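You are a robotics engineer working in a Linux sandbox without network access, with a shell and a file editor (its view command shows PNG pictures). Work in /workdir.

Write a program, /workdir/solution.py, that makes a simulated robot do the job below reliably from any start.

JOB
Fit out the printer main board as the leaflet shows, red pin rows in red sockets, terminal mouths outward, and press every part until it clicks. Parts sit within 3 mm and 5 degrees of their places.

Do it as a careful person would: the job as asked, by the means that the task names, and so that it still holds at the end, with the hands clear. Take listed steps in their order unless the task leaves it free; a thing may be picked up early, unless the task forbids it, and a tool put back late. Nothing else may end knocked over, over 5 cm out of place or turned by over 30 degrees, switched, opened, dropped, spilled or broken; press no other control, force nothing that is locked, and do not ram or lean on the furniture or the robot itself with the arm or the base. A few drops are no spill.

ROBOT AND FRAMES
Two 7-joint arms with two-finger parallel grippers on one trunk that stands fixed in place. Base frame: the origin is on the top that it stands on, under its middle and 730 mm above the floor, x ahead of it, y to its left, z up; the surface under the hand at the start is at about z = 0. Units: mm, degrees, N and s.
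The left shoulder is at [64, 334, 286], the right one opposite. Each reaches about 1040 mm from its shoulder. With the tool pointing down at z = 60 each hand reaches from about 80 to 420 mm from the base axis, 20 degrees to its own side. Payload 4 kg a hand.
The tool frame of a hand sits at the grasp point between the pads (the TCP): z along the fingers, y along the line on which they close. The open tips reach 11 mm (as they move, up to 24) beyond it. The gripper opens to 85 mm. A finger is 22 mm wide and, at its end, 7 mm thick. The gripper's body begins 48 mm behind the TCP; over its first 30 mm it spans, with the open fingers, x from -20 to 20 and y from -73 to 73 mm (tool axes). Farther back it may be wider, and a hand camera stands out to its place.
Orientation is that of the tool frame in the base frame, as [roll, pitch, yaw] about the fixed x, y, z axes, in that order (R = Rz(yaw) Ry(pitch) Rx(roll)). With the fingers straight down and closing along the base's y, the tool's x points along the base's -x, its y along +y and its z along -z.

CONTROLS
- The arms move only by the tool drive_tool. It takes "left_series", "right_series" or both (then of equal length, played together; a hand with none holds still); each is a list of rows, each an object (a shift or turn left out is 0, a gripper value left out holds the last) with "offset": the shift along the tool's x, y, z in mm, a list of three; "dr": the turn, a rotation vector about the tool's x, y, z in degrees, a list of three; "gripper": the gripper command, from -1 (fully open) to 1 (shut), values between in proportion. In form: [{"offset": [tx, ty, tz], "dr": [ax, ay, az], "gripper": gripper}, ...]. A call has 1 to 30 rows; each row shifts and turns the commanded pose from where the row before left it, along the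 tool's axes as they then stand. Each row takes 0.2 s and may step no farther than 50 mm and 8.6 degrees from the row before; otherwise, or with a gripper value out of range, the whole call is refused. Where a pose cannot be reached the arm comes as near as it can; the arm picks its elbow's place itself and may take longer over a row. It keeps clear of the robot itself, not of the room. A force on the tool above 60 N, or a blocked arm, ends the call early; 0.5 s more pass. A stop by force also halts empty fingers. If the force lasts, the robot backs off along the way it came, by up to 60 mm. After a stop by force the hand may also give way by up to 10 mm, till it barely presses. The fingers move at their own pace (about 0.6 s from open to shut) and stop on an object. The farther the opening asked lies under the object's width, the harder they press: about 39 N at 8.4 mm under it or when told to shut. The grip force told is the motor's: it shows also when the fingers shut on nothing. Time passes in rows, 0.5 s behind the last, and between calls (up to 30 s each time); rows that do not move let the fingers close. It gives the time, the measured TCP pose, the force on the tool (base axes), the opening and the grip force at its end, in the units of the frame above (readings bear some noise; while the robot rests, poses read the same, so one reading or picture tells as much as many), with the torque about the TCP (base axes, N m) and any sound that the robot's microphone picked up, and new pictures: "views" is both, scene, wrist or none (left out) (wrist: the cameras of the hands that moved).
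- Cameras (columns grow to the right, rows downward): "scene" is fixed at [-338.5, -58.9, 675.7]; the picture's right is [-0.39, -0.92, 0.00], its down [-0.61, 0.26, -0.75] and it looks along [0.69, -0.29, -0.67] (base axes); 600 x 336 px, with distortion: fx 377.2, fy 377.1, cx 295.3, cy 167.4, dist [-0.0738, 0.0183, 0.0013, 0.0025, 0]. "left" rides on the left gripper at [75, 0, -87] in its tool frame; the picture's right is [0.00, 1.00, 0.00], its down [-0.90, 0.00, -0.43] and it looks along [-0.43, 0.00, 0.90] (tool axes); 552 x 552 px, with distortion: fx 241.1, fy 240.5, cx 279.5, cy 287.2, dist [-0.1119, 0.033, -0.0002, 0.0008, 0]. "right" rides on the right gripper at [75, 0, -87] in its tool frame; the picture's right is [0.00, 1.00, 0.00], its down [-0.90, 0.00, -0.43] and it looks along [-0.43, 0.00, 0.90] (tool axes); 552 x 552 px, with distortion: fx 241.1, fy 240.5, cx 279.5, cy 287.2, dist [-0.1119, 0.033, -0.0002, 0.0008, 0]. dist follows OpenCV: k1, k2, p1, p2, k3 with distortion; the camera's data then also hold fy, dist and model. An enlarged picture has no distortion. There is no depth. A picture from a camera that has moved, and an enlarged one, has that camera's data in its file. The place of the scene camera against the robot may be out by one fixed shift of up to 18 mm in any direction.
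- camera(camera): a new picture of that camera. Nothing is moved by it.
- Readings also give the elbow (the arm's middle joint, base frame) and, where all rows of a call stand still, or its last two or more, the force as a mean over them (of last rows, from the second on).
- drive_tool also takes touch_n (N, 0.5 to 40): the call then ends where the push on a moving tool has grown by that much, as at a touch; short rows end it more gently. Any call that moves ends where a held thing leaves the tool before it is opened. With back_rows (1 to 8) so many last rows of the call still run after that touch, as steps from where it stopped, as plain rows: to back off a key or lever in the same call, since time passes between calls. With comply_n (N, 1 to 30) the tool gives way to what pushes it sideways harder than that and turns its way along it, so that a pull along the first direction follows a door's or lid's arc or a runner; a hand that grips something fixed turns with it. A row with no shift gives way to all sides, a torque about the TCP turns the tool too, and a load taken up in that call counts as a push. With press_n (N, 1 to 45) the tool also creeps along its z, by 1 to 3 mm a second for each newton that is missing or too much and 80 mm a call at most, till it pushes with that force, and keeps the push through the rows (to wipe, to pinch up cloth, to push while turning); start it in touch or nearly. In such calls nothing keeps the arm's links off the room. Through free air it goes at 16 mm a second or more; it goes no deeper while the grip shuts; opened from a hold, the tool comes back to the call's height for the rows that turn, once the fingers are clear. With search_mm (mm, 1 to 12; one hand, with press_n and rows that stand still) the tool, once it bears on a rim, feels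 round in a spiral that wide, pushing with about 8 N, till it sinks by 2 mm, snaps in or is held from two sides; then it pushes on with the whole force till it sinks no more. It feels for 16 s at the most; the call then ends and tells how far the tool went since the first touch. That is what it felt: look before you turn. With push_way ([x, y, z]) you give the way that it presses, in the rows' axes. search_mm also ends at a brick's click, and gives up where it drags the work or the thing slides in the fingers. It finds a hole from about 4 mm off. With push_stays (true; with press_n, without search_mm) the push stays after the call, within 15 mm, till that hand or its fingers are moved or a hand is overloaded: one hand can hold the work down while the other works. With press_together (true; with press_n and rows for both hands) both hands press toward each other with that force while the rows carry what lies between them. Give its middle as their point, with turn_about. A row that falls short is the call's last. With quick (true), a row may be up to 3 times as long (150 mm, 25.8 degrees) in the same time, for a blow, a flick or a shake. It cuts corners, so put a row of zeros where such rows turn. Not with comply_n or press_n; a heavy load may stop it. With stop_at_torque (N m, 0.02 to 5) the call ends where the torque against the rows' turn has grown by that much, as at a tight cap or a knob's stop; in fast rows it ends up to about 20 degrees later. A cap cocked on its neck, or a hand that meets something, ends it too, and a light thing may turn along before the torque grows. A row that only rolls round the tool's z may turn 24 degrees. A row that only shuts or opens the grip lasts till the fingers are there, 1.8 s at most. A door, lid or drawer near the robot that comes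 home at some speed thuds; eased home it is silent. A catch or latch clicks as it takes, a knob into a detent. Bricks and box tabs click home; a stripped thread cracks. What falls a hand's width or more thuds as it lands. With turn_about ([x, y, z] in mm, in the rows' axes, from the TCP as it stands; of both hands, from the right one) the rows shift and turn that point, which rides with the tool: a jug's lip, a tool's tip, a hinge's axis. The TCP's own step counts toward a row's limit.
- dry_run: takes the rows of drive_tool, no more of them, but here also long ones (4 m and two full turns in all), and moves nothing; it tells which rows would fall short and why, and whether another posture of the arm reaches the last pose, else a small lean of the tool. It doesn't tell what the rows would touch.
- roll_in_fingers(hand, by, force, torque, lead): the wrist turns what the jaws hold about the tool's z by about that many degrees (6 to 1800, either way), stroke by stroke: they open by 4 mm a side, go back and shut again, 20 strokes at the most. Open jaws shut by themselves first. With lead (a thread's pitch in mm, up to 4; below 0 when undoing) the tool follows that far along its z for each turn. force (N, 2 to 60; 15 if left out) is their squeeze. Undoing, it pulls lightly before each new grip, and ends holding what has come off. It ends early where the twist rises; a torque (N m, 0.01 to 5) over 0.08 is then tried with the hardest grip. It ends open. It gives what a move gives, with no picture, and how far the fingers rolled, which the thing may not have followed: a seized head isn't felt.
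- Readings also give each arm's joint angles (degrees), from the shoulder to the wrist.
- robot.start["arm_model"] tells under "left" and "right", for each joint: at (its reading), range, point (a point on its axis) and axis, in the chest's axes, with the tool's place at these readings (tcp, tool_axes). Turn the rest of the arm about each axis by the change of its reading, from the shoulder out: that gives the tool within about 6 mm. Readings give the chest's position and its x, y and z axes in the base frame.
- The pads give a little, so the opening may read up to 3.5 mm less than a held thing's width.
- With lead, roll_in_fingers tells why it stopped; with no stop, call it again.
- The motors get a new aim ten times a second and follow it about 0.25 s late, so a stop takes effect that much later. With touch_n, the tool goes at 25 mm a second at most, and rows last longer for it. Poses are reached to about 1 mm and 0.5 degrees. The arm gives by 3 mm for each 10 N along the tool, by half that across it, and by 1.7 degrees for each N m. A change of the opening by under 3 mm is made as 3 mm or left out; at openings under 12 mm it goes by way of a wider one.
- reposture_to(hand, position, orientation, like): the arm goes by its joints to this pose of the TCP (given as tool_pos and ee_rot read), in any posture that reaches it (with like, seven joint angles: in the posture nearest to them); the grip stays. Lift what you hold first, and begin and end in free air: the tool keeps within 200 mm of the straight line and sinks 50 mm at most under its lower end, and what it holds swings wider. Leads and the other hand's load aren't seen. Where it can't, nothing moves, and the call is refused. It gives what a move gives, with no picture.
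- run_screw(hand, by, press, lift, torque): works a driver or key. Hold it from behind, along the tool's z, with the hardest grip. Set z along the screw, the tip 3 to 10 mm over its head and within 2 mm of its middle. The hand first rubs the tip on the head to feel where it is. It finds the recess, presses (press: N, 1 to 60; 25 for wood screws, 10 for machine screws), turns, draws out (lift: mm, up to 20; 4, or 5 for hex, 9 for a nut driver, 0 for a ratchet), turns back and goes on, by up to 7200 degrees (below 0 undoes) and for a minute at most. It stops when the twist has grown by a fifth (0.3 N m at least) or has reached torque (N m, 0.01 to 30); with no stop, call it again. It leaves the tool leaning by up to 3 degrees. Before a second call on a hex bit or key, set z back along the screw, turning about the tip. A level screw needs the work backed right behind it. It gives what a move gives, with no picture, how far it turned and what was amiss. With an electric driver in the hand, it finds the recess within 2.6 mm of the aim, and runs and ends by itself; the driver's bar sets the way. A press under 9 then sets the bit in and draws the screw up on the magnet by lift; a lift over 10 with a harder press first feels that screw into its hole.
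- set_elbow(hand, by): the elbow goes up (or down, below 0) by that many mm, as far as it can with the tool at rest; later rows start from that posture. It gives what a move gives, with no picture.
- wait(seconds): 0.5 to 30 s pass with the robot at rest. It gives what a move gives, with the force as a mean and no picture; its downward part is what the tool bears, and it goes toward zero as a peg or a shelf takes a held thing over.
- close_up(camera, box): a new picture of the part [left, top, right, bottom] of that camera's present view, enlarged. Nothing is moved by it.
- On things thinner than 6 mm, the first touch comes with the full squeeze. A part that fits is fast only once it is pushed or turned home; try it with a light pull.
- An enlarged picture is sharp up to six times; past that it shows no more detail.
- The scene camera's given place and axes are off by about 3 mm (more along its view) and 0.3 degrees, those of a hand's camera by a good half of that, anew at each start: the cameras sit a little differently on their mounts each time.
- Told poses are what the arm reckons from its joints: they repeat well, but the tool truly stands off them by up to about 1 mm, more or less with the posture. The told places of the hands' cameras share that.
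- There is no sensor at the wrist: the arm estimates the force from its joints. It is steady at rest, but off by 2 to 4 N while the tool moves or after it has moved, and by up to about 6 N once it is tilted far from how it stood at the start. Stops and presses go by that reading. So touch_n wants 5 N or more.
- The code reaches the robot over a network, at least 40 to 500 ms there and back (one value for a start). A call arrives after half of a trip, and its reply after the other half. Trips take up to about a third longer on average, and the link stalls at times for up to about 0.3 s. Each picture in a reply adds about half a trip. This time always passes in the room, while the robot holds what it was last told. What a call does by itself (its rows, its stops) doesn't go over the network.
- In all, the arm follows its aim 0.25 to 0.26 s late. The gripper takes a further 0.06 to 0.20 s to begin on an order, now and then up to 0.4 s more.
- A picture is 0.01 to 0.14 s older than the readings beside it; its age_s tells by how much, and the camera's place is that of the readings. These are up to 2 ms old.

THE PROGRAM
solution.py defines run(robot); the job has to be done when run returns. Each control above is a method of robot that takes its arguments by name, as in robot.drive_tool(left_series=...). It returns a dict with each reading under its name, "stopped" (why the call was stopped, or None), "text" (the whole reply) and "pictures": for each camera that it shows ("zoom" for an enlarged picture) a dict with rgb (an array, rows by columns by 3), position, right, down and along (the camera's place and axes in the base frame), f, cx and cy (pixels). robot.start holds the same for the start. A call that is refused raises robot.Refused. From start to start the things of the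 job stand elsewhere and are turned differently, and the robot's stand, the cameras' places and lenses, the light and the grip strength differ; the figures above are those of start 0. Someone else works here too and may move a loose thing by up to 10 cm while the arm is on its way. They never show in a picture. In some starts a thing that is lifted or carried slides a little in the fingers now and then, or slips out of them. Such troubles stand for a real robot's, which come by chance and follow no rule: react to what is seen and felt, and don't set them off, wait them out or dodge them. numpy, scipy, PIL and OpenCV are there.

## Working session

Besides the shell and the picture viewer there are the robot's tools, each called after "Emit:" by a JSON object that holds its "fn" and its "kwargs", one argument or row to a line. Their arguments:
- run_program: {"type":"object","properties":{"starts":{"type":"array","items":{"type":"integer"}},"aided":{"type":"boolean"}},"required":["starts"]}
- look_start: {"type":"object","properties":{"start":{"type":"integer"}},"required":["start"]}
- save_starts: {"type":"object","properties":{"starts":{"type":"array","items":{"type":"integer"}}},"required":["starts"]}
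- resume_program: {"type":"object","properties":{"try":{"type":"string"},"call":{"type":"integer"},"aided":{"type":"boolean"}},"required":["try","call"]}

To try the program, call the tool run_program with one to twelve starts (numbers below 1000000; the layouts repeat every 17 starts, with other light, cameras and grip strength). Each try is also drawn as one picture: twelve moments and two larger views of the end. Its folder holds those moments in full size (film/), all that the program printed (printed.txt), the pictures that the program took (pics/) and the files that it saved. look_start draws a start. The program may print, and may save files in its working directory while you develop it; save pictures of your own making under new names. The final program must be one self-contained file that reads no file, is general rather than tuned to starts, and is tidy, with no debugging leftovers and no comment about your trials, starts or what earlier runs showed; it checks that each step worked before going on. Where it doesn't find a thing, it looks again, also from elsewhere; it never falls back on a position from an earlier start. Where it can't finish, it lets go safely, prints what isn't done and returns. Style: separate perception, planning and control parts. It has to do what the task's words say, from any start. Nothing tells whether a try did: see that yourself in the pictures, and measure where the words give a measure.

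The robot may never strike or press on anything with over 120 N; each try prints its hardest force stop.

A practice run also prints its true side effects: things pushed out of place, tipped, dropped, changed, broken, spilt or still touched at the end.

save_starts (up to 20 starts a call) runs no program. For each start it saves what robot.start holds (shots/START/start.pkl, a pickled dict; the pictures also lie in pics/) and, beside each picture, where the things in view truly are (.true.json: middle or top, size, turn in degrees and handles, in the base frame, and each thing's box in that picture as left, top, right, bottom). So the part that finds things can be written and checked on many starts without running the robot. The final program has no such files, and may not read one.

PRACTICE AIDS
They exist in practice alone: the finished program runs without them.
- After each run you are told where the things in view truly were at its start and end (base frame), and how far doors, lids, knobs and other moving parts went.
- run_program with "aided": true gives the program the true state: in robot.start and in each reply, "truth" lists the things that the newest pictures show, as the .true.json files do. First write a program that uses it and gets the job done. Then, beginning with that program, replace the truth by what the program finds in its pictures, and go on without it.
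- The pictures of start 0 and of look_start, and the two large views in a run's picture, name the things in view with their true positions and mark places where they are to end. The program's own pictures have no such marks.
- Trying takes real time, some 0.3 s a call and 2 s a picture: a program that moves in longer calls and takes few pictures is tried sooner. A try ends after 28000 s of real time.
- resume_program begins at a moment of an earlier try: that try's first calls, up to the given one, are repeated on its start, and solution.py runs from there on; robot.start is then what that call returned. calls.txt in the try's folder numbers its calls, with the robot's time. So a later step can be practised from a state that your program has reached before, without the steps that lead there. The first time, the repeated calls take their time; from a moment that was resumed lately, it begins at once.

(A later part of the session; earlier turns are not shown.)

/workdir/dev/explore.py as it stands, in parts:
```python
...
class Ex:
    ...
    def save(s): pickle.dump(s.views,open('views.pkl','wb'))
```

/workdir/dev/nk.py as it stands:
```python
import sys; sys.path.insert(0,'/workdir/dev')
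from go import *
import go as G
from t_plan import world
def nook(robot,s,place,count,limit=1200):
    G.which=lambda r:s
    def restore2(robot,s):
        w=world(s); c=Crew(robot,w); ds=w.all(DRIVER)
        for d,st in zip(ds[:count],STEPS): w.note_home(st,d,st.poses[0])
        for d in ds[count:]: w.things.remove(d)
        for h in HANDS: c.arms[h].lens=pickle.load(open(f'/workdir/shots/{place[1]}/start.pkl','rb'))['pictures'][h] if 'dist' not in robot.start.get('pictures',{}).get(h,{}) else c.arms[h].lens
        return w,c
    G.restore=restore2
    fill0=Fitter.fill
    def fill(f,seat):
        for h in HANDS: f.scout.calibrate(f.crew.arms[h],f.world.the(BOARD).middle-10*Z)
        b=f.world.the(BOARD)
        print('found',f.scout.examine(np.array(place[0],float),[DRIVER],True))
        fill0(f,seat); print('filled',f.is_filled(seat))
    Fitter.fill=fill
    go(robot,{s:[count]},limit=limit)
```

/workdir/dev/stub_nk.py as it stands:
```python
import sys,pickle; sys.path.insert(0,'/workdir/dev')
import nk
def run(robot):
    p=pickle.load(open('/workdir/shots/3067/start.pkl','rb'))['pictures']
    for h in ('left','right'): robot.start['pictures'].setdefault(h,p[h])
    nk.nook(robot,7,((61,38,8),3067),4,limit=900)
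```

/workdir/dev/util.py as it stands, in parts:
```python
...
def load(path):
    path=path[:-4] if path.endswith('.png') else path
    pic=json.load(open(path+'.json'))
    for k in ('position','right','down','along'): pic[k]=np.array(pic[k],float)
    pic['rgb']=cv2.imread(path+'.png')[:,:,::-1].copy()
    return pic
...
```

Emit:
{"fn": "resume_program", "kwargs": {
  "try": "048_start3067",
  "call": 400,
  "aided": true
}}

```text
start 3067: the program ran to its end; ended at 1166 s after 107 calls; force stops 0; side effects: none; picture: runs/052_start3067/film.png
truly, at the start (base frame, mm): printer main board middle [272.0, -236.0, 39.0], turned -45.0 degrees; stepper driver middle [148.0, -139.0, 19.0], turned 54.0 degrees; stepper driver middle [93.0, -251.0, 9.0], turned -32.0 degrees; stepper driver middle [131.0, 21.0, 11.0], turned -96.0 degrees; stepper driver middle [179.0, -56.0, 19.0], turned -156.0 degrees; stepper driver middle [16.0, -179.0, 7.0], turned 145.0 degrees; radio module middle [241.0, -94.0, 19.0], turned -147.0 degrees; board fuse middle [341.0, -185.0, 14.0], turned -78.0 degrees; board fuse middle [375.0, -346.0, 14.0], turned 115.0 degrees; terminal block middle [165.0, -365.0, 7.0], turned -85.0 degrees; terminal block middle [206.0, -412.0, 7.0], turned 28.0 degrees; fan bridge middle [90.0, -168.0, 26.0], turned -45.0 degrees; driver fan middle [244.0, -354.0, 19.0], turned -25.0 degrees; main board leaflet middle [435.0, -53.0, 133.0], turned -38.0 degrees; small work board middle [256.0, -235.0, 11.0], turned -45.0 degrees
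truly, at the end (base frame, mm): printer main board middle [272.0, -236.0, 39.0], turned -44.0 degrees; stepper driver middle [254.0, -186.0, 36.0], turned -44.0 degrees; stepper driver middle [271.0, -202.0, 36.0], turned -44.0 degrees; stepper driver middle [288.0, -219.0, 36.0], turned -44.0 degrees; stepper driver middle [323.0, -253.0, 36.0], turned -44.0 degrees; stepper driver middle [306.0, -236.0, 36.0], turned -44.0 degrees; radio module middle [241.0, -94.0, 19.0], turned -147.0 degrees; board fuse middle [341.0, -185.0, 14.0], turned -78.0 degrees; board fuse middle [375.0, -346.0, 14.0], turned 115.0 degrees; terminal block middle [165.0, -365.0, 7.0], turned -85.0 degrees; terminal block middle [206.0, -412.0, 7.0], turned 28.0 degrees; fan bridge middle [90.0, -168.0, 26.0], turned -45.0 degrees; driver fan middle [244.0, -354.0, 19.0], turned -25.0 degrees; main board leaflet middle [435.0, -53.0, 133.0], turned -38.0 degrees
found True
filled True
Not fitted: radio module, red fuse, yellow fuse, green terminal, orange terminal, fan bridge, fan.
layout 7 calls 107 t 1166 cpu 23 real 559
```

```bash
cd /workdir; cp solution.py dev/stub_nk.py; cp dev/solution_048.py solution.py; d=$(ls -d runs/*_start3067 | tail -1); echo $d; grep -n "PLAN\|SETBACK\|REFUSED\|stopped" $d/trace.txt | cut -c1-220 | head -40
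```

```text
runs/052_start3067
51:  # PLAN stepper driver stepper driver t104 l ROUGH tl-0 w22 s68 36>36 [108  67] c36.0 [17. 71.  7.] 2s
71:57 t1044.2 r316 drive_too l 14 rows [-8.23  0.   11.33] g[] {'touch_n': 6.0} -> p[148.1 -30.1  39.6] F[-1.2  0.2  1.2] gap 20.4 stopped in row 9 (left hand): the force on the tool changed by as much as was asked; the 
72:    {'stopped in row 9 (left hand)': "the force on the tool changed by as much as was asked; the commanded pose now lies on the row's line, as far along as the tool got"}
78:  # PLAN stepper driver stepper driver t104 r w13 s82 -22>71 [577  -4] c21.3 [114.  73.  19.] 1s
104:82 t1116.1 r452 drive_too r 14 rows [-13.2    0.     4.67] g[] {'touch_n': 6.0} -> p[ 395.3 -428.1   45.9] F[ 2.4  0.2 -1.4] gap 12.7 stopped in row 9 (right hand): the force on the tool changed by as much as was ask
105:    {'stopped in row 9 (right hand)': "the force on the tool changed by as much as was asked; the commanded pose now lies on the row's line, as far along as the tool got"}
111:  # PLAN stepper driver stepper driver t0 r w13 s0 -0>-0 board c3.1 [578.  -4.  23.] 0s
130:99 t1145.3 r517 drive_too r 25 rows [ 0.4   0.07 25.  ] g[] {'touch_n': 6.0} -> p[ 323.9 -254.1   63.1] F[ 1.8 -0.7  1.1] gap 12.7 stopped in row 20 (right hand): the force on the tool changed by as much as was asked
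131:    {'stopped in row 20 (right hand)': "the force on the tool changed by as much as was asked; the commanded pose now lies on the row's line, as far along as the tool got"}
```

```bash
cd /workdir/runs; python3 - <<'E'
from PIL import Image,ImageDraw
import glob
fs=sorted(glob.glob('048_start3073/pics/*zoom.png'))[-42:]
W=Image.new('RGB',(7*240,6*240))
for i,f in enumerate(fs):
    c=Image.open(f).resize((240,240),Image.LANCZOS); ImageDraw.Draw(c).text((4,4),f[-12:-9],fill='red'); W.paste(c,(i%7*240,i//7*240))
W.save('/workdir/v/o.png')
E
```

```text
(no output)
```

View /workdir/v/o.png

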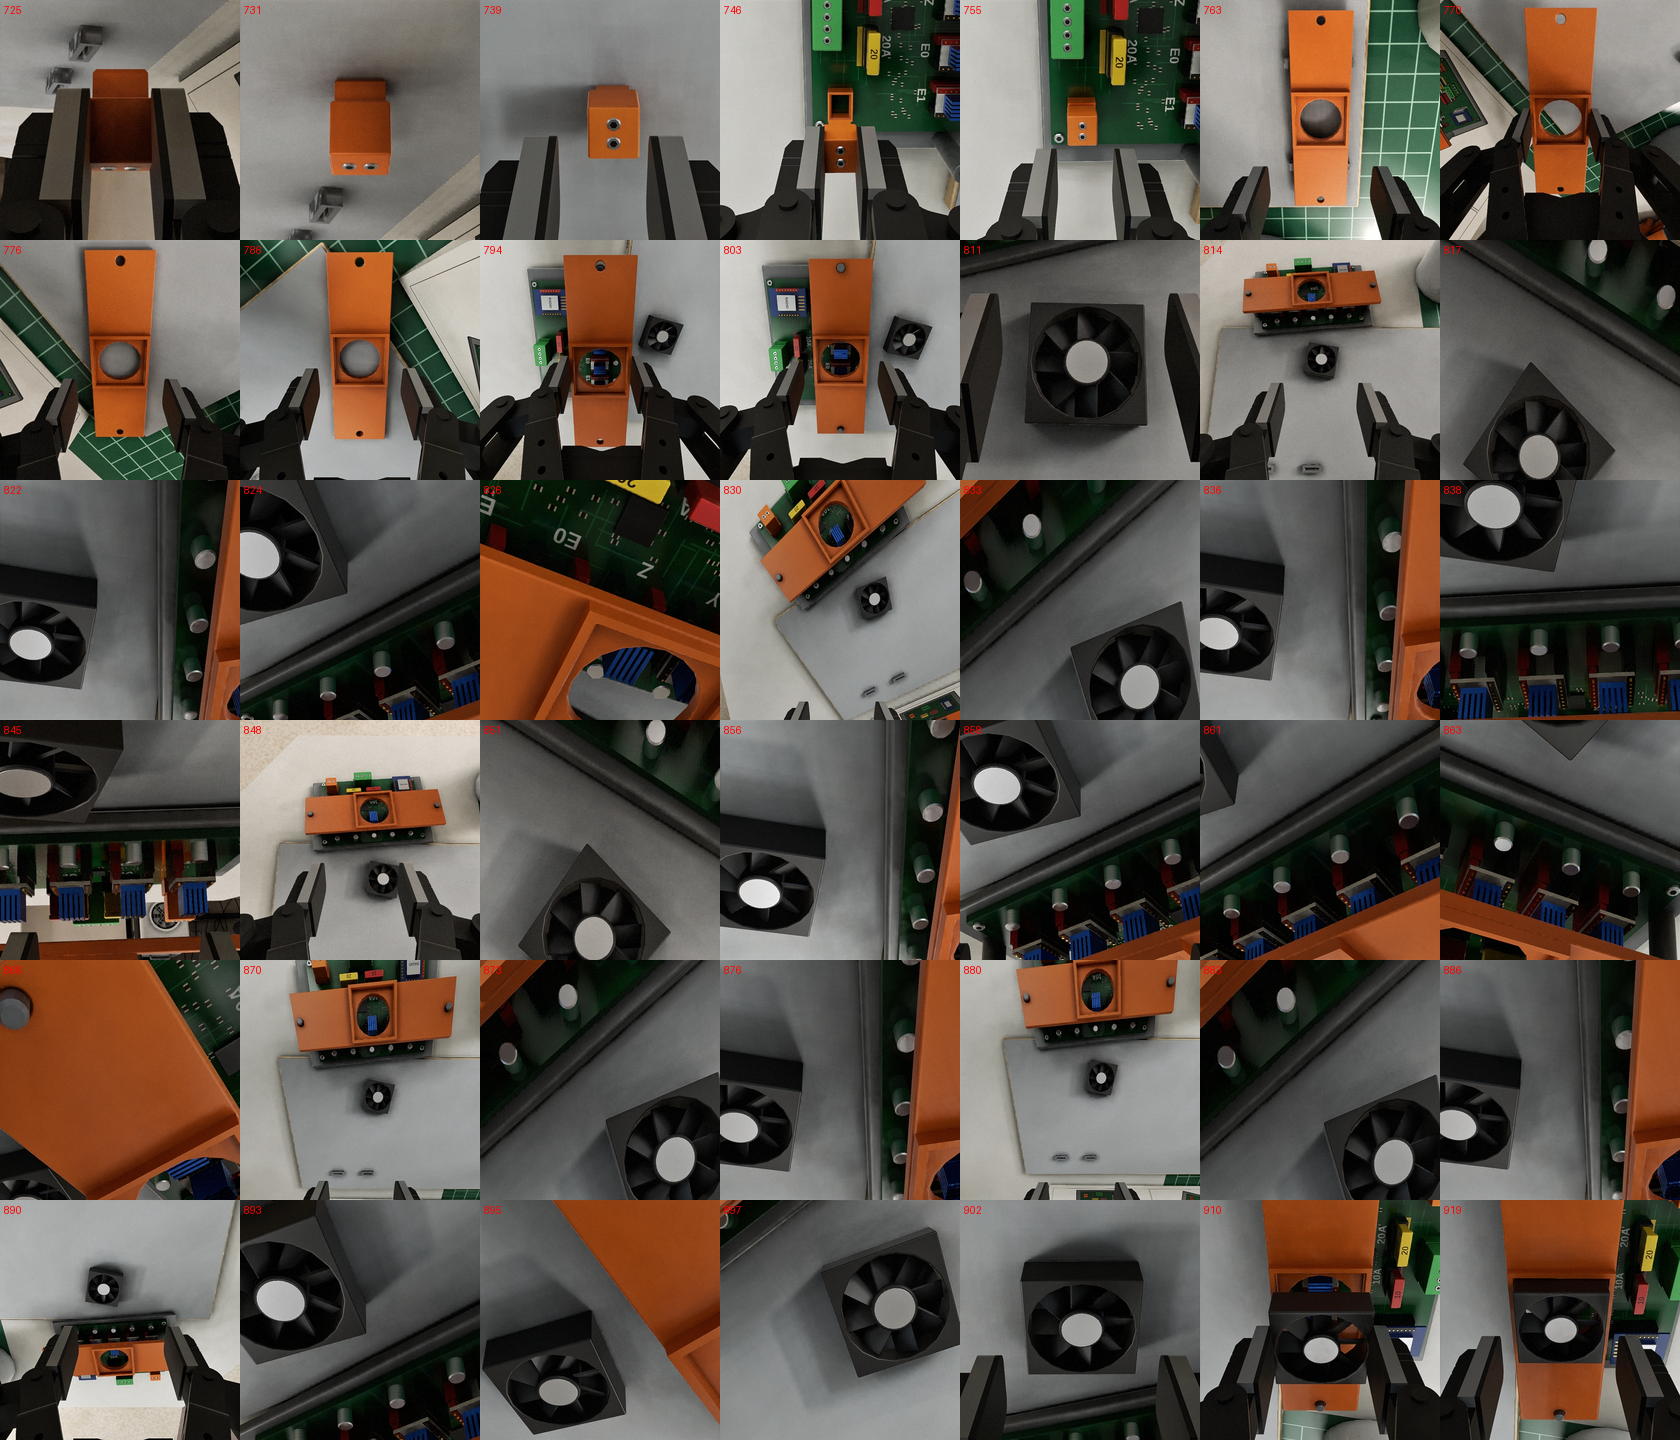

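```bash
cd /workdir; cat src/25_fit.py
```

```text
# ======================================================================
# Perception: the pose of a known shape
# ======================================================================

WORTH = {BLACK: (1, 1.2), GREY: (0.1, 0.6), WHITE: (0.2, 1)}     # of a pixel that has, or lacks, such a common colour


def nudged(T, step, about):
    """The pose T, shifted by step[:3] and turned by the rotation vector step[3:] about a point."""
    R = Rotation.from_rotvec(step[3:]).as_matrix()
    return frame(R, step[:3] + about - R @ about) @ T


class Evidence:
    """For each pixel of a view near a place, how much it speaks for each colour of a shape."""

    def __init__(self, view, shape, place, others=Boxes()):
        self.view, self.shape = view, shape
        self.scale = float(view.scale(place))
        self.grain = max(1.0, self.scale * shape.radius / 50)
        self.corner = view.project(place) - 100 * self.grain
        grid = (self.corner + np.stack(np.meshgrid(np.arange(201), np.arange(201)), -1) * self.grain).astype(np.float32)
        rgb = cv2.remap(cv2.GaussianBlur(view.smooth, (0, 0), self.grain / 3), grid, None, cv2.INTER_LINEAR)
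        hidden = view.covered(view.fingers + others)
        known = cv2.remap((~hidden).astype(np.uint8), grid, None, cv2.INTER_NEAREST) > 0
        known[[0, -1]] = known[:, [0, -1]] = False
        self.weights = np.zeros((WHITE + 1, 201, 201), np.float32)
        self.likeness = np.zeros((WHITE + 1, 201, 201), np.float32)
        for colour in set(shape.colours):
            like = likeness(rgb, colour)
            for_it, against = WORTH.get(colour, (2, 2))
            self.likeness[colour] = np.where(known, like, np.nan)
            self.weights[colour] = known * (like * for_it - (1 - like) * against)

    def blurred(self, millimetres):
        sigma = millimetres * self.scale / self.grain
        return np.array([cv2.GaussianBlur(w, (0, 0), sigma) if w.any() else w for w in self.weights])

    def patch(self, colour, place, radius):
        """The pixel in the middle of a colour's patch of about a radius near a place, and the patch's area."""
        like, cells = np.nan_to_num(self.likeness[colour]), np.stack(np.meshgrid(np.arange(201), np.arange(201)), -1)
        middle, cell = (self.view.project(place) - self.corner) / self.grain, self.grain / self.scale
        for _ in range(8):
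            mass = like * (np.linalg.norm(cells - middle, axis=2) * cell < radius) + 1e-9
            middle = np.tensordot(mass, cells, 2) / mass.sum()
        return self.corner + middle * self.grain, mass.sum() * cell ** 2

    def showing(self, rotations, places):
        """How large each point of the shape's skin shows, for many rotations and places."""
        _, areas, _, shows = self.shape.skin
        toward = (unit(self.view.eye - places)[..., None, :] @ rotations)[:, 0].astype(np.float32)
        return np.maximum(toward @ areas.T.astype(np.float32), 0) * shows[np.argmax(toward @ DIRECTIONS.T, axis=1)]

    def scores(self, weights, rotations, places):
        """How well the shape explains the view, for many rotations and places of its middle."""
        points, _, colours, _ = self.shape.skin
        view, seen = self.view, self.showing(rotations, places)
        R = (view.pose[:3, :3].T @ rotations).astype(np.float32)
        middle = view.local(places).astype(np.float32)
        p = R @ (points - self.shape.middle).T.astype(np.float32) + middle[..., None]
        scale = np.float32(view.f) / np.maximum(p[:, 2], 10)
        u, v = (np.clip((p[:, i] * scale + np.float32(view.centre[i] - self.corner[i])) / np.float32(self.grain) + 0.5,
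                        0, 200).astype(np.int32) for i in (0, 1))
        return np.sum(weights.ravel()[(colours * 201 + v) * 201 + u] * seen * scale ** 2, axis=1) / self.scale ** 2

    def verdict(self, T, blockers):
        """The exact score of one pose, and the share of its visible surface that has the right colour."""
        cells = np.stack(np.meshgrid(np.arange(201), np.arange(201)), -1).reshape(-1, 2)
        pixels = self.corner + cells * self.grain
        near = np.linalg.norm(pixels - self.view.project(apply(T, self.shape.middle)), axis=1)
        some = near < self.shape.radius * self.scale * 1.1
        cells, rays = cells[some], self.view.rays(pixels[some])
        ranges, colours = self.shape.first_hits(apply(inverse(T), self.view.eye), rays @ T[:3, :3])
        hit = colours != OPEN
        if len(blockers):
            hit[hit] = blockers.entries(self.view.eye, rays[hit]).min(axis=1) > ranges[hit] - 0.8
        index = colours[hit], cells[hit, 1], cells[hit, 0]
        like = self.likeness[index]
        like = like[np.isfinite(like)]
        return self.weights[index].sum() * (self.grain / self.scale) ** 2, like.mean() if len(like) > 30 else np.nan


def centred_on(colour, shape, evidence, rotations, place):
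    """For each rotation, where the shape's middle is if its colour makes the patch that is seen near a place."""
    points, _, colours, _ = shape.skin
    own = points[colours == colour] - shape.middle
    radius = 1.1 * np.linalg.norm(own - own.mean(axis=0), axis=1).max()
    A, b = np.eye(3) * 0.01, np.tile(place * 0.01, (len(rotations), 1))
    for e in evidence:
        pixel, area = e.patch(colour, place, radius)
        if area > 6:
            seen = e.showing(rotations, place)[:, colours == colour] + 1e-6
            offsets = (rotations @ (seen @ own / seen.sum(axis=1, keepdims=True))[..., None])[..., 0]
            across = np.eye(3) - np.outer(*[e.view.rays(pixel)] * 2)
            A, b = A + across, b + (e.view.eye - offsets) @ across
    return b @ np.linalg.inv(A)


def scored(evidence, weights, R, p):
    """How well a shape explains all views, for many rotations and places of its middle."""
    return np.concatenate([sum(e.scores(w, R[i:i + 600], p[i:i + 600]) for e, w in zip(evidence, weights))
                           for i in range(0, len(R), 600)])


def distinct(kind, R, p, score, count, degrees):
    """The best of some rotations and places that differ from each other."""
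    kept, left = [], np.argsort(-score)
    while len(kept) < count and len(left):
        kept.append(left[0])
        nearness = np.einsum("nij,kij->nk", R[left], R[left[0]] @ np.array(kind.alike)).max(axis=1)
        apart = np.linalg.norm(p[left] - p[left[0]], axis=1) > kind.shape.radius / 3
        left = left[(nearness < 1 + 2 * np.cos(np.radians(degrees))) | apart]
    return R[kept], p[kept], score[kept]


def placed(kind, evidence, rotations, place):
    """Some rotations, each with the places of the middle that the kind's colours suggest, and their scores."""
    R = np.tile(rotations, (len(kind.marks), 1, 1))
    p = np.concatenate([centred_on(colour, kind.shape, evidence, rotations, place) for colour in kind.marks])
    return R, p, scored(evidence, [e.blurred(kind.shape.radius / 10) for e in evidence], R, p)


def resting_poses(kind, evidence, place):
    """The few poses of a thing that lies on one of its sides which explain the views' colours best."""
    rotations = np.concatenate([UPRIGHT @ aligning(rest, Z) for rest in (*kind.rests, *kind.unsteady)])
    R, p, _ = distinct(kind, *placed(kind, evidence, rotations, place), 10, 25)
    return [frame(r, middle - r @ kind.shape.middle) for r, middle in zip(R, p)]


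def rough_poses(kind, evidence, place):
    """The few poses of a thing that lies in any way which explain the views' colours best."""
    random, shape = np.random.default_rng(2), kind.shape
    size, slack = shape.radius, 0.9 + shape.radius / 22
    R, p, score = placed(kind, evidence, kind.ways, place)
    for count, apart, blur, rounds in ((48, 17, size / 14, ((slack, 7), (slack / 2, 7), (slack / 3, 5))),
                                       (14, 20, size / 30, ((0.8, 5), (0.5, 4), (0.4, 3), (0.3, 2), (0.2, 1.5)))):
        R, p, score = distinct(kind, R, p, score, count, apart)
        weights, tries, rows = [e.blurred(blur) for e in evidence], 40, np.arange(len(R))
        for step, degrees in rounds:
            shifts = random.normal(0, step, (len(R), tries, 3))
            spins = random.normal(0, np.radians(degrees), (len(R), tries, 3))
            shifts[:, 0] = spins[:, 0] = 0

            def varied(shifts, spins):
                turned = Rotation.from_rotvec(spins.reshape(-1, 3)).as_matrix().reshape(len(R), -1, 3, 3) @ R[:, None]
                places = p[:, None] + shifts
                scores = scored(evidence, weights, turned.reshape(-1, 3, 3), places.reshape(-1, 3))
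                return turned, places, scores.reshape(len(R), -1)

            order = np.argsort(-varied(shifts, spins)[2], axis=1)
            picks = [[a[rows[:, None], order[:, :n]].mean(axis=1) for n in (1, 3, 8)] for a in (shifts, spins)]
            turned, places, scores = varied(*(np.stack(pick, axis=1) for pick in picks))
            best = scores.argmax(axis=1)
            R, p, score = turned[rows, best], places[rows, best], scores[rows, best]
    R, p, score = distinct(kind, R, p, score, 5, 15)
    return [frame(r, middle - r @ shape.middle) for r, middle in zip(R, p)]


class Outline:
    """The edges of a shape that should show in a view, and where they are found."""

    def __init__(self, shape, T, view, reach, blockers):
        eye = apply(inverse(T), view.eye)
        points = apply(T, shape.edge_points)
        pixels = view.project(points)
        along = (view.project(points + 0.1 * shape.edge_ways @ T[:3, :3].T) - pixels) * 10
        sight = shape.edge_probes - eye
        distance = np.linalg.norm(sight, axis=1)
        i = np.nonzero(view.inside(pixels, 6) & (np.linalg.norm(along, axis=1) > 0.25 * view.scale(points)))[0]
        i = i[shape.first_hits(eye, unit(sight[i]))[0] > distance[i]]
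        if len(blockers):
            i = i[blockers.entries(view.eye, unit(points[i] - view.eye)).min(axis=1) > distance[i] - 0.8]
        self.expected, self.view = len(i), view
        self.points, self.weights = np.zeros((0, 3)), np.zeros(0)
        if not len(i):
            return
        pixels, along = pixels[i], unit(along[i])
        across = along[:, ::-1] * (1, -1)
        sides = [shape.first_hits(eye, view.rays(pixels + way * across) @ T[:3, :3])[1] for way in (-1.5, 1.5)]
        weights = np.where(sides[0] == sides[1], 0.3, 1.0)
        weights *= np.where((sides[0] == GOLD) | (sides[1] == GOLD), 0.2 if reach < 1 else 0.01, 1)
        offsets, quality = self.search(view.smooth, pixels, along, across, sides, weights,
                                       max(reach * float(np.median(view.scale(points[i]))), 1.5))
        self.expected = weights.sum()
        found = quality > 0
        self.points, self.across = shape.edge_points[i[found]], across[found]
        self.pixels, self.weights = (pixels + offsets[:, None] * across)[found], (weights * quality)[found]

    @staticmethod
    def search(picture, pixels, along, across, sides, weights, reach):
        """For each edge point, the offset of the step in colour that fits it best, and how well."""
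        steps = np.arange(-np.ceil(reach) - 2.5, np.ceil(reach) + 2.6, 0.5)
        line = pixels[:, None] + steps[:, None] * across[:, None]
        profile = sum(cv2.remap(picture, (line + k * along[:, None]).astype(np.float32), None, cv2.INTER_LINEAR,
                                borderMode=cv2.BORDER_REPLICATE) for k in (-1.5, 0, 1.5)) / 3
        root = np.sqrt(profile + 0.05)
        slope = np.linalg.norm(root[:, 4:] - root[:, :-4], axis=2)[:, 1:-1]
        middle = slope[:, 1:-1]
        quality = (middle >= slope[:, 2:]) * (middle > slope[:, :-2]) * ramp(middle, 0.055, 0.07)
        ends = profile[:, :-8], profile[:, 8:]
        for own, other, here, there in ((*sides, *ends), (*sides[::-1], *ends[::-1])):
            for colour in set(own) - {OPEN}:
                rows = own == colour
                doubt = 0.1 if colour in HUES and colour != GREEN else 0.4
                quality[rows] *= doubt + (1 - doubt) * likeness(here[rows], colour)
                rows &= (other != colour) & (colour in HUES)
                if rows.any():
                    quality[rows] *= 1 - 0.7 * likeness(there[rows], colour)
        worth, steps = quality * np.sqrt(middle), steps[4:-4]
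        shifts = np.array(list(itertools.product(np.linspace(-reach, reach, 13), repeat=2)))
        near = np.max(worth[:, None] * np.exp(-((steps - steps[:, None]) / max(reach / 4, 0.7)) ** 2), axis=2)
        columns = np.clip(np.round((across @ shifts.T - steps[0]) * 2), 0, len(steps) - 1).astype(int)
        votes = weights @ np.take_along_axis(near, columns, axis=1)
        common = across @ shifts[np.argmax(votes * np.exp(-np.sum(shifts ** 2, axis=1) / (3 * reach) ** 2))]
        best = np.argmax(worth * np.exp(-((steps - common[:, None]) / max(reach * 0.7, 1.5)) ** 2), axis=1)
        rows = np.arange(len(best))
        a, b, c = (slope[rows, best + k] for k in range(3))
        return steps[best] + np.clip(0.25 * (a - c) / np.minimum(a - 2 * b + c, -1e-9), -0.3, 0.3), quality[rows, best]

    def misfit(self, T):
        """The points at a pose, their misses in mm, and the ways in which these grow."""
        view, points = self.view, apply(T, self.points)
        local = view.local(points)
        misses = np.sum((view.project(points) - self.pixels) * self.across, axis=1) * local[:, 2] / view.f
        depthwise = -np.sum(self.across * local[:, :2], axis=1) / local[:, 2]
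        return points, misses, np.column_stack([self.across, depthwise]) @ view.pose[:3, :3].T

    def equations(self, T, about, tolerance):
        """Normal equations for a small step of the pose about a point."""
        if len(self.points) < 4:
            return np.zeros((6, 6)), np.zeros(6)
        points, misses, ways = self.misfit(T)
        blur = np.hypot(0.05, 0.4 / np.median(self.view.scale(points)))
        weights = self.weights / (1 + (misses / max(tolerance, blur)) ** 2) ** 2
        weights *= min(1.0, 20 / weights.sum()) / blur ** 2
        J = np.hstack([ways, np.cross(points - about, ways)])
        return J.T @ (J * weights[:, None]), -J.T @ (misses * weights)

    def support(self, T):
        """The share of the expected edges that is found in place."""
        if len(self.points) < 4:
            return 0.0
        points, misses, _ = self.misfit(T)
        limit = np.hypot(0.2, 1.2 / self.view.scale(points))
        return float(np.sum(self.weights / (1 + (misses / limit) ** 4)) / self.expected)


def weight_of(millimetres, degrees):
    """The 6 x 6 weight of a step of a pose that is known to so much along and about each axis."""
    return np.diag(np.concatenate([np.broadcast_to(millimetres, 3), np.radians(np.broadcast_to(degrees, 3))]) ** -2.0)


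def step_between(Ta, Tb, point):
    """The step from one pose to another about a point that rides with them."""
    return np.concatenate([apply(Tb, point) - apply(Ta, point),
                           Rotation.from_matrix(Tb[:3, :3] @ Ta[:3, :3].T).as_rotvec()])


def view_weight(view, place, radius, astray):
    """How far one view can be trusted at best: its place may be astray, and a thing's size tells little of its range."""
    spread = np.linalg.inv(weight_of(astray, np.hypot(0.12, 6 / radius)))
    spread[:3, :3] += np.outer(*[(place - view.eye) * 0.2 / radius] * 2)
    return np.linalg.inv(spread)


class Fit:
    """A pose fitted to the edges in some views, with its weight and the share of the edges that agree.

    Each view may see the thing a small step off the common pose. A prior is a pose with the weight of a step
    away from it.
    """

    def __init__(self, shape, T, views, reaches=(1.2, 0.7, 0.4), blockers=Boxes(), prior=None):
        about = apply(T, shape.middle)
        trusts = [view_weight(view, about, shape.radius, 0.2 if len(views) == 1 else 0.5) for view in views]
        asides, seeming = np.zeros((len(views), 6)), [T] * len(views)
        for reach in reaches:
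            outlines = [Outline(shape, own, view, reach, view.fingers + blockers) for view, own in zip(views, seeming)]
            for tolerance in (reach, reach / 2, reach / 3):
                H, g = map(np.array, zip(*(outline.equations(own, about, tolerance) for outline, own in zip(outlines, seeming))))
                g = g[..., None] + H @ asides[..., None]
                loose = np.linalg.inv(H + trusts)
                self.weight = A = np.sum(H - H @ loose @ H, axis=0)
                b = np.sum(g - H @ loose @ g, axis=0)[:, 0]
                if prior is not None:
                    A, b = A + prior[1], b + prior[1] @ step_between(T, prior[0], shape.middle)
                step = np.linalg.solve(A + weight_of(4 * reach, np.degrees(4 * reach / shape.radius)), b)
                T, asides = nudged(T, step, about), (loose @ (g - H @ step[:, None]))[..., 0]
                about = apply(T, shape.middle)
                seeming = [nudged(T, aside, about) for aside in asides]
        expected = [outline.expected for outline in outlines]
        found = [outline.support(own) for outline, own in zip(outlines, seeming)]
        self.pose, self.support = T, float(np.dot(found, expected) / max(sum(expected), 8))


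def mount_error(shape, views, fits):
    """How a hand's camera sits off its told place, from the poses that one thing seems to have in its views."""
    seeming = [view.told @ inverse(view.pose) @ fit.pose for view, fit in zip(views, fits)]
    middle = apply(seeming[0], shape.middle)
    A, b = np.zeros((12, 12)), np.zeros(12)
    A[:6, :6], A[6:, 6:] = weight_of(50, 20), weight_of(1.7, 0.2)
    for view, fit, T in zip(views, fits, seeming):
        R, weight = view.pose[:3, :3], fit.weight * ramp(fit.support, 0.25, 0.15)
        J = np.hstack([np.eye(6), -np.block([[R, np.cross(R.T, middle - view.eye).T], [np.zeros((3, 3)), R]])])
        A, b = A + J.T @ weight @ J, b + J.T @ weight @ step_between(seeming[0], T, shape.middle)
    return nudged(np.eye(4), np.linalg.solve(A, b)[6:], np.zeros(3))
```

```bash
cd /workdir; sed -n 1,125p src/27_find.py; grep -n "FAN" -A9 src/12_parts.py | sed -n 1,60p; cat src/07_shape.py
```

```text
class Sighting:
    """A thing of a kind at a fitted pose, judged by its colours and its edges."""

    def __init__(self, kind, fit, evidence, blockers=Boxes()):
        self.kind, self.pose, self.support = kind, fit.pose, fit.support
        scores, shares = np.array([e.verdict(fit.pose, blockers) for e in evidence]).T
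        self.score = scores.sum()
        self.match = float(np.mean(shares[np.isfinite(shares)])) if np.isfinite(shares).any() else 0.0
        self.merit = max(self.score, 1) * fit.support ** 1.5
        self.clear = True           # whether the side of its mouths, if it has any, has been told

    @property
    def credible(self):
        return self.match > 0.6 and self.support > 0.38

    @property
    def sure(self):
        return self.match > 0.65 and self.support > 0.56

    @property
    def as_expected(self):
        """Less proof is needed for a thing that is where it should be."""
        return self.support > 0.18 and self.match > 0.2 and self.match + self.support > 0.68


def votes_for_mouths(kind, T, view, blockers):
    """How much a view speaks for mouths on the front of a thing at the pose T."""
    points = apply(T, kind.front)
    sight = (points - view.eye).reshape(-1, 3)
    rgb, shown = view.sample(view.smooth, points)
    ranges = (view.fingers + blockers).entries(view.eye, unit(sight)).min(axis=1)
    shown &= (ranges > np.linalg.norm(sight, axis=1) - 0.8).reshape(2, -1)
    facing = T[:3, 1] @ unit(sight.mean(axis=0))
    if facing < 0.12 or shown.mean(axis=1).min() < 0.3:
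        return 0
    within, beside = (np.median(chroma[some]) for chroma, some in zip(np.ptp(rgb, axis=2), shown))
    return 0 if beside < 0.13 else 2 if within < 0.45 * beside else -1 if within > 0.75 * beside and facing > 0.35 else 0


def votes_for_way_round(kind, T, views, blockers):
    """By how many votes some views have a thing the way round that the pose T gives, and not reversed."""
    def votes(pose, view):
        if kind.front is not None:
            return votes_for_mouths(kind, pose, view, blockers)
        return Evidence(view, kind.shape, apply(T, kind.shape.middle)).verdict(pose, blockers)[0] / 50

    return 0 if kind.reverse is None else int(sum(votes(T, view) - votes(T @ kind.reverse, view) for view in views))


def recognise(kind, views, place, others=Boxes()):
    """The best sighting of a kind of thing near a place; other things are neither it nor see-through."""
    shape = kind.shape
    evidence = [Evidence(view, shape, place, others.grown(0.5)) for view in views]
    reaches = (min(shape.radius / 5, 5), min(shape.radius / 7, 3), 1.5, 1, 0.6, 0.4)

    def sighted(T):
        return Sighting(kind, Fit(shape, T, views, reaches, others), evidence)

    def best_of(poses, *earlier):
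        return max([*map(sighted, poses), *earlier], key=lambda sighting: sighting.merit)

    best = best_of(rough_poses(kind, evidence, place))
    if best.match > 0.55 and not best.sure:
        best = best_of(resting_poses(kind, evidence, place), best)
    for degrees in (25, 15):
        if best.match > 0.55 and best.support > 0.25 and not best.sure:
            middle = apply(best.pose, shape.middle)
            best = best_of([nudged(best.pose, np.append(np.zeros(3), np.radians(degrees) * axis), middle)
                            for axis in spread_directions(10)], best)
    best = best_of([best.pose @ twin for twin in kind.twins], best)
    votes = votes_for_way_round(kind, best.pose, views, others)
    best = sighted(best.pose @ kind.reverse) if votes < 0 else best
    best.clear = votes != 0 or kind.front is None
    return best


def track(kind, T, view, axes, sway, others, steps=None):
    """A thing as one view shows it near the pose T, from which it may have slid and turned in a plane.

    The plane's normal is the last of the axes. The sway is how far the thing is commonly off along each of them, by
    how many degrees it tips out of the plane, and by how many it turns in it. The more it is to have moved, the
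    more proof that takes. A thing that cannot slide about is looked for only at some steps along the axes.
    """
    shape, middle = kind.shape, apply(T, kind.shape.middle)
    evidence = Evidence(view, shape, middle)

    def sighted(start, millimetres, degrees):
        both = np.kron(np.eye(2), axes)
        prior = T, both @ weight_of(millimetres, (sway[3], sway[3], degrees)) @ both.T
        return Sighting(kind, Fit(shape, start, [view], (2.2, 1.3, 0.7, 0.4), others, prior), [evidence], others)

    def searched(degrees, spins):
        slides = np.array(list(itertools.product(*[np.linspace(-1, 1, 13)] * 2, spins)))
        R = Rotation.from_rotvec(np.outer(slides[:, 2] * min(9 / shape.radius, 0.6), axes[:, 2])).as_matrix()
        places = middle + 9 * slides[:, :2] @ axes[:, :2].T
        scores = scored([evidence], [evidence.blurred(0.9)], R @ T[:3, :3], places)
        i = np.argmax(scores - 0.1 * np.abs(scores.max()) * np.sum(slides ** 2, axis=1))
        return sighted(frame(R[i]) @ moved(T, places[i] @ R[i] - middle), (4, 4, sway[2]), degrees)

    if steps is not None:
        return max((sighted(moved(T, axes @ step), sway[:3], sway[4]) for step in steps),
                   key=lambda sighting: sighting.support * sighting.match)
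    near = sighted(T, sway[:3], sway[4])
    still = np.linalg.norm(apply(near.pose, shape.middle) - middle) < 1.2
    if still and near.sure:
        return near
    doubt = 1.5 if still else 1.0
    options = [(near, 1), (searched(sway[4], [0]), doubt), (searched(20, np.linspace(-1, 1, 11)), 1.4 * doubt)]
    return max((option for option in options if option[0] is near or option[0].credible),
               key=lambda option: option[0].merit / option[1])[0]


def find_shifted(kind, T, views, riders):
    """A large flat thing, with some boxes that ride on it, which has slid and turned from the pose T, maybe onto another level."""
    shape = kind.shape
    evidence = [Evidence(view, shape, apply(T, shape.middle)) for view in views]

    def best_near(T, reach, step, degrees):
        steps = np.arange(-reach, reach + step / 2, step)
        grid = np.array(list(itertools.product(steps, steps, np.linspace(-degrees, degrees, 13))))
        R, places = turns(2, np.radians(grid[:, 2])) @ T[:3, :3], apply(T, shape.middle) + grid * (1, 1, 0)
        i = np.argmax(scored(evidence, [e.blurred(0.85 * step) for e in evidence], R, places))
        return frame(R[i], places[i] - R[i] @ shape.middle)
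88:FAN = Kind("fan", Shape([(BLACK, *span(39.8, 39.8, 0, 13.7))], [(WHITE, *span(12, 12, 13, 13.75))], spacing=1.5),
89-           [span(40, 40, 0, 14)], [], (BLACK,), 90, rests=[Z, X, -X, Y, -Y, -Z], reverse=half_turn(X, 6.85))
90-
91-DRIVER_PLACES = [(x, 24) for x in (-48, -24, 0, 24, 48)]
92-RADIO_PLACE, FUSE_PLACES, GREEN_PLACE, ORANGE_PLACE = (-47, -26), [(-5, -19), (22, -19)], (8, -40), (52, -34)
93-POSTS = [(-75.5, 24), (75.5, 24)]
94-
95-
96-def main_board():
97-    sockets = [(colour, *span(4.1, 21.7, 10, 18.5, x + side * apart / 2, y))
--
136:            Seat(BRIDGE, BOARD, (0, 24, 43), 10, 180), Seat(FAN, BRIDGE, (0, 0, 5), 4, 90)])
137-KIT = [seat.kind for seat in STEPS]
138-CUES = {NAVY: [DRIVER, RADIO], ORANGE: [BRIDGE, ORANGE_TERMINAL], YELLOW: [YELLOW_FUSE], LIME: [GREEN_TERMINAL],
139:        BLACK: [FAN], RED: [RED_FUSE, DRIVER, RADIO]}
140-
141-
OPEN = -1
RED, ORANGE, YELLOW, GOLD, LIME, GREEN, BLUE, NAVY, BLACK, GREY, WHITE = range(11)


def spread_directions(count):
    """Directions spread evenly over the sphere."""
    z = 1 - (2 * np.arange(count) + 1) / count
    around = np.arange(count) * np.pi * (3 - np.sqrt(5))
    return np.stack([np.sqrt(1 - z ** 2) * np.cos(around), np.sqrt(1 - z ** 2) * np.sin(around), z], axis=1)


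DIRECTIONS = spread_directions(150)


class Shape:
    """A rigid thing made of coloured boxes, with sample points on its edges and faces.

    A piece is (colour, x0, x1, y0, y1, z0, z1); the edges of vague pieces are not looked for.
    """

    def __init__(self, sharp, vague=(), spacing=1.0, skin_points=560):
        pieces, self.skin_points = list(sharp) + list(vague), skin_points
        self.colours = np.array([piece[0] for piece in pieces])
        self.boxes = Boxes.spanning([piece[1:] for piece in pieces])
        corners = self.boxes.corners()
        self.low, self.high = corners.min(axis=0), corners.max(axis=0)
        self.middle = (self.low + self.high) / 2
        self.radius = float(np.linalg.norm(corners - self.middle, axis=1).max())
        self.sample_edges(len(sharp), spacing)

    def colour_at(self, points):
        """The colour of the piece that holds each point, or OPEN."""
        inside = self.boxes.distances(points) == 0
        return np.where(inside.any(axis=1), self.colours[inside.argmax(axis=1)], OPEN)

    def first_hits(self, eye, directions):
        """Range and colour of what rays from the eye meet, all in the shape's frame."""
        entries = self.boxes.entries(eye, directions)
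        ranges = entries.min(axis=1)
        return ranges, np.where(np.isfinite(ranges), self.colours[entries.argmin(axis=1)], OPEN)

    def sample_edges(self, count, spacing):
        rows = []
        for box, axis, b, c in itertools.product(range(count), range(3), (-1, 1), (-1, 1)):
            n = int(round(2 * self.boxes.half[box, axis] / spacing))
            rows += [(box, axis, *np.roll([(2 * i + 1) / n - 1, b, c], axis)) for i in range(n)]
        rows = np.array(rows)
        box, axis = rows[:, 0].astype(int), rows[:, 1].astype(int)
        points = self.boxes.middle[box] + rows[:, 2:] * self.boxes.half[box]
        around = np.stack([b * np.eye(3)[(axis + 1) % 3] + c * np.eye(3)[(axis + 2) % 3]
                           for b, c in ((1, 1), (1, -1), (-1, -1), (-1, 1))], axis=1)
        seen = self.colour_at(points[:, None] + 0.004 * around).reshape(-1, 4)
        free = seen == OPEN
        one_colour = np.where(free, 99, seen).min(axis=1) == seen.max(axis=1)
        real = free.any(axis=1) & ~((free.sum(axis=1) == 2) & one_colour)
        self.edge_points, self.edge_ways = points[real], np.eye(3)[axis[real]]
        self.edge_probes = (points + 0.03 * unit((around * free[..., None]).sum(axis=1)))[real]

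    def skin(self):
        """Points spread over the surface: places, area vectors, colours, and from where each shows."""
        count, half = self.skin_points, self.boxes.half
        areas = np.repeat(4 * half.prod(axis=1, keepdims=True) / half, 2, axis=1).ravel()
        shares = areas ** 0.8 / np.sum(areas ** 0.8)
        face = np.searchsorted(np.cumsum(shares), (np.arange(count) + 0.5) / count)
        box, normals = face // 6, np.eye(3)[face % 6 // 2] * (face % 2 * 2 - 1)[:, None]
        steps = (np.arange(count)[:, None] * [0.8191725, 0.6710436, 0.5497005] + 0.4) % 1 * 2 - 1
        points = self.boxes.middle[box] + np.where(normals != 0, normals, steps) * half[box]
        bare = self.colour_at(points + 0.01 * normals) == OPEN
        points, normals, colours = points[bare], normals[bare], self.colours[box[bare]]
        shows = []
        for eye in self.middle + DIRECTIONS * 12 * self.radius:
            sight = points + 0.02 * normals - eye
            hidden = self.first_hits(eye, unit(sight))[0] < np.linalg.norm(sight, axis=1)
            shows.append(~hidden | (np.sum(sight * normals, axis=1) > 0))
        return points, normals * (areas / shares / count)[face[bare], None], colours, np.array(shows)
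```

```bash
cd /workdir; grep -n "class Lead" -A75 src/27_find.py; cd runs/048_start3073/pics; python3 - <<'E'
from PIL import Image,ImageDraw
import glob,json,numpy as np
# early pictures of the fan
out=[]
for f in sorted(glob.glob('*zoom.json')):
    d=json.load(open(f)); p=np.array([293,-370,19])-d['position']; z=p@d['along']
    u,v=d['cx']+d['f']*(p@d['right'])/z,d['cy']+d['f']*(p@d['down'])/z
    if z>0 and 0<u<552 and 0<v<552 and int(f[:3])<200 and d['f']/z>2: out.append(f[:3]); print(f,round(u),round(v),round(d['f']/z,1))
fs=out[-7:]+['811']
W=Image.new('RGB',(1600,800))
for i,f in enumerate(fs):
    c=Image.open(f+'_zoom.png').resize((400,400),Image.LANCZOS); ImageDraw.Draw(c).text((4,4),f,fill='red'); W.paste(c,(i%4*400,i//4*400))
W.save('/workdir/v/o.png')
E
```

```text
287:class Lead:
288-    """A patch of colour that no known thing accounts for."""
289-
290-    def __init__(self, colour, place, area, purity):
291-        self.colour, self.place, self.area = colour, place, area
292-        self.strength = area * purity
293-
294-
295-LEAST_AREA = {NAVY: 25, RED: 14, YELLOW: 40, LIME: 50, ORANGE: 50, BLACK: 450}
296-
297-
298-def find_leads(view, known, colour):
299-    """The patches of a colour in a view that lie on the bench and outside the known boxes."""
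300-    like, chroma, leads = likeness(view.smooth, colour), np.ptp(view.smooth, axis=2), []
301-    if colour == NAVY:
302-        like = np.maximum(like, likeness(view.smooth, BLUE))
303-    mask = ((like > 0.6) & ~view.covered(view.arms + known)).astype(np.uint8)
304-    if colour in (BLACK, LIME):
305-        mask = cv2.morphologyEx(mask, cv2.MORPH_OPEN, np.ones((5, 5)))
306-    count, labels, sizes, centres = cv2.connectedComponentsWithStats(mask)
307-    purity = np.maximum(0.12 - chroma, 0) if colour == BLACK else chroma
308-    purities = np.bincount(labels.ravel(), purity.ravel() ** 2, count) / np.maximum(sizes[:, cv2.CC_STAT_AREA], 1)
309-    for pixels, centre, purity in zip(sizes[1:, cv2.CC_STAT_AREA], centres[1:], purities[1:]):
310-        place = view.on_level(centre, 16)
311-        area = pixels / view.scale(place) ** 2
312-        u, v, _ = apply(inverse(BENCH), place)
313-        if area > LEAST_AREA[colour] and -150 < u < 780 and -330 < v < WALL_CLEAR_TO:
314-            leads.append(Lead(colour, place, area, purity))
315-    return leads
316-
317-
318-def densest_place(red):
319-    """The middle of the densest group of red patches, which the main board's sockets make."""
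320-    if not red:
321-        return None
322-    places, areas = np.array([lead.place for lead in red]), np.array([lead.area for lead in red])
323-    near = np.linalg.norm(places[:, None] - places, axis=2) < 65
324-    group = near[np.argmax(near @ areas)]
325-    return np.average(places[group], axis=0, weights=areas[group])
326-
327-
328-
329-
027_zoom.json 180 428 2.3
030_zoom.json 281 66 3.8
032_zoom.json 443 87 4.1
038_zoom.json 155 477 2.9
046_zoom.json 433 477 2.5
049_zoom.json 101 382 2.2
123_zoom.json 253 295 7.0
125_zoom.json 277 306 6.9
```

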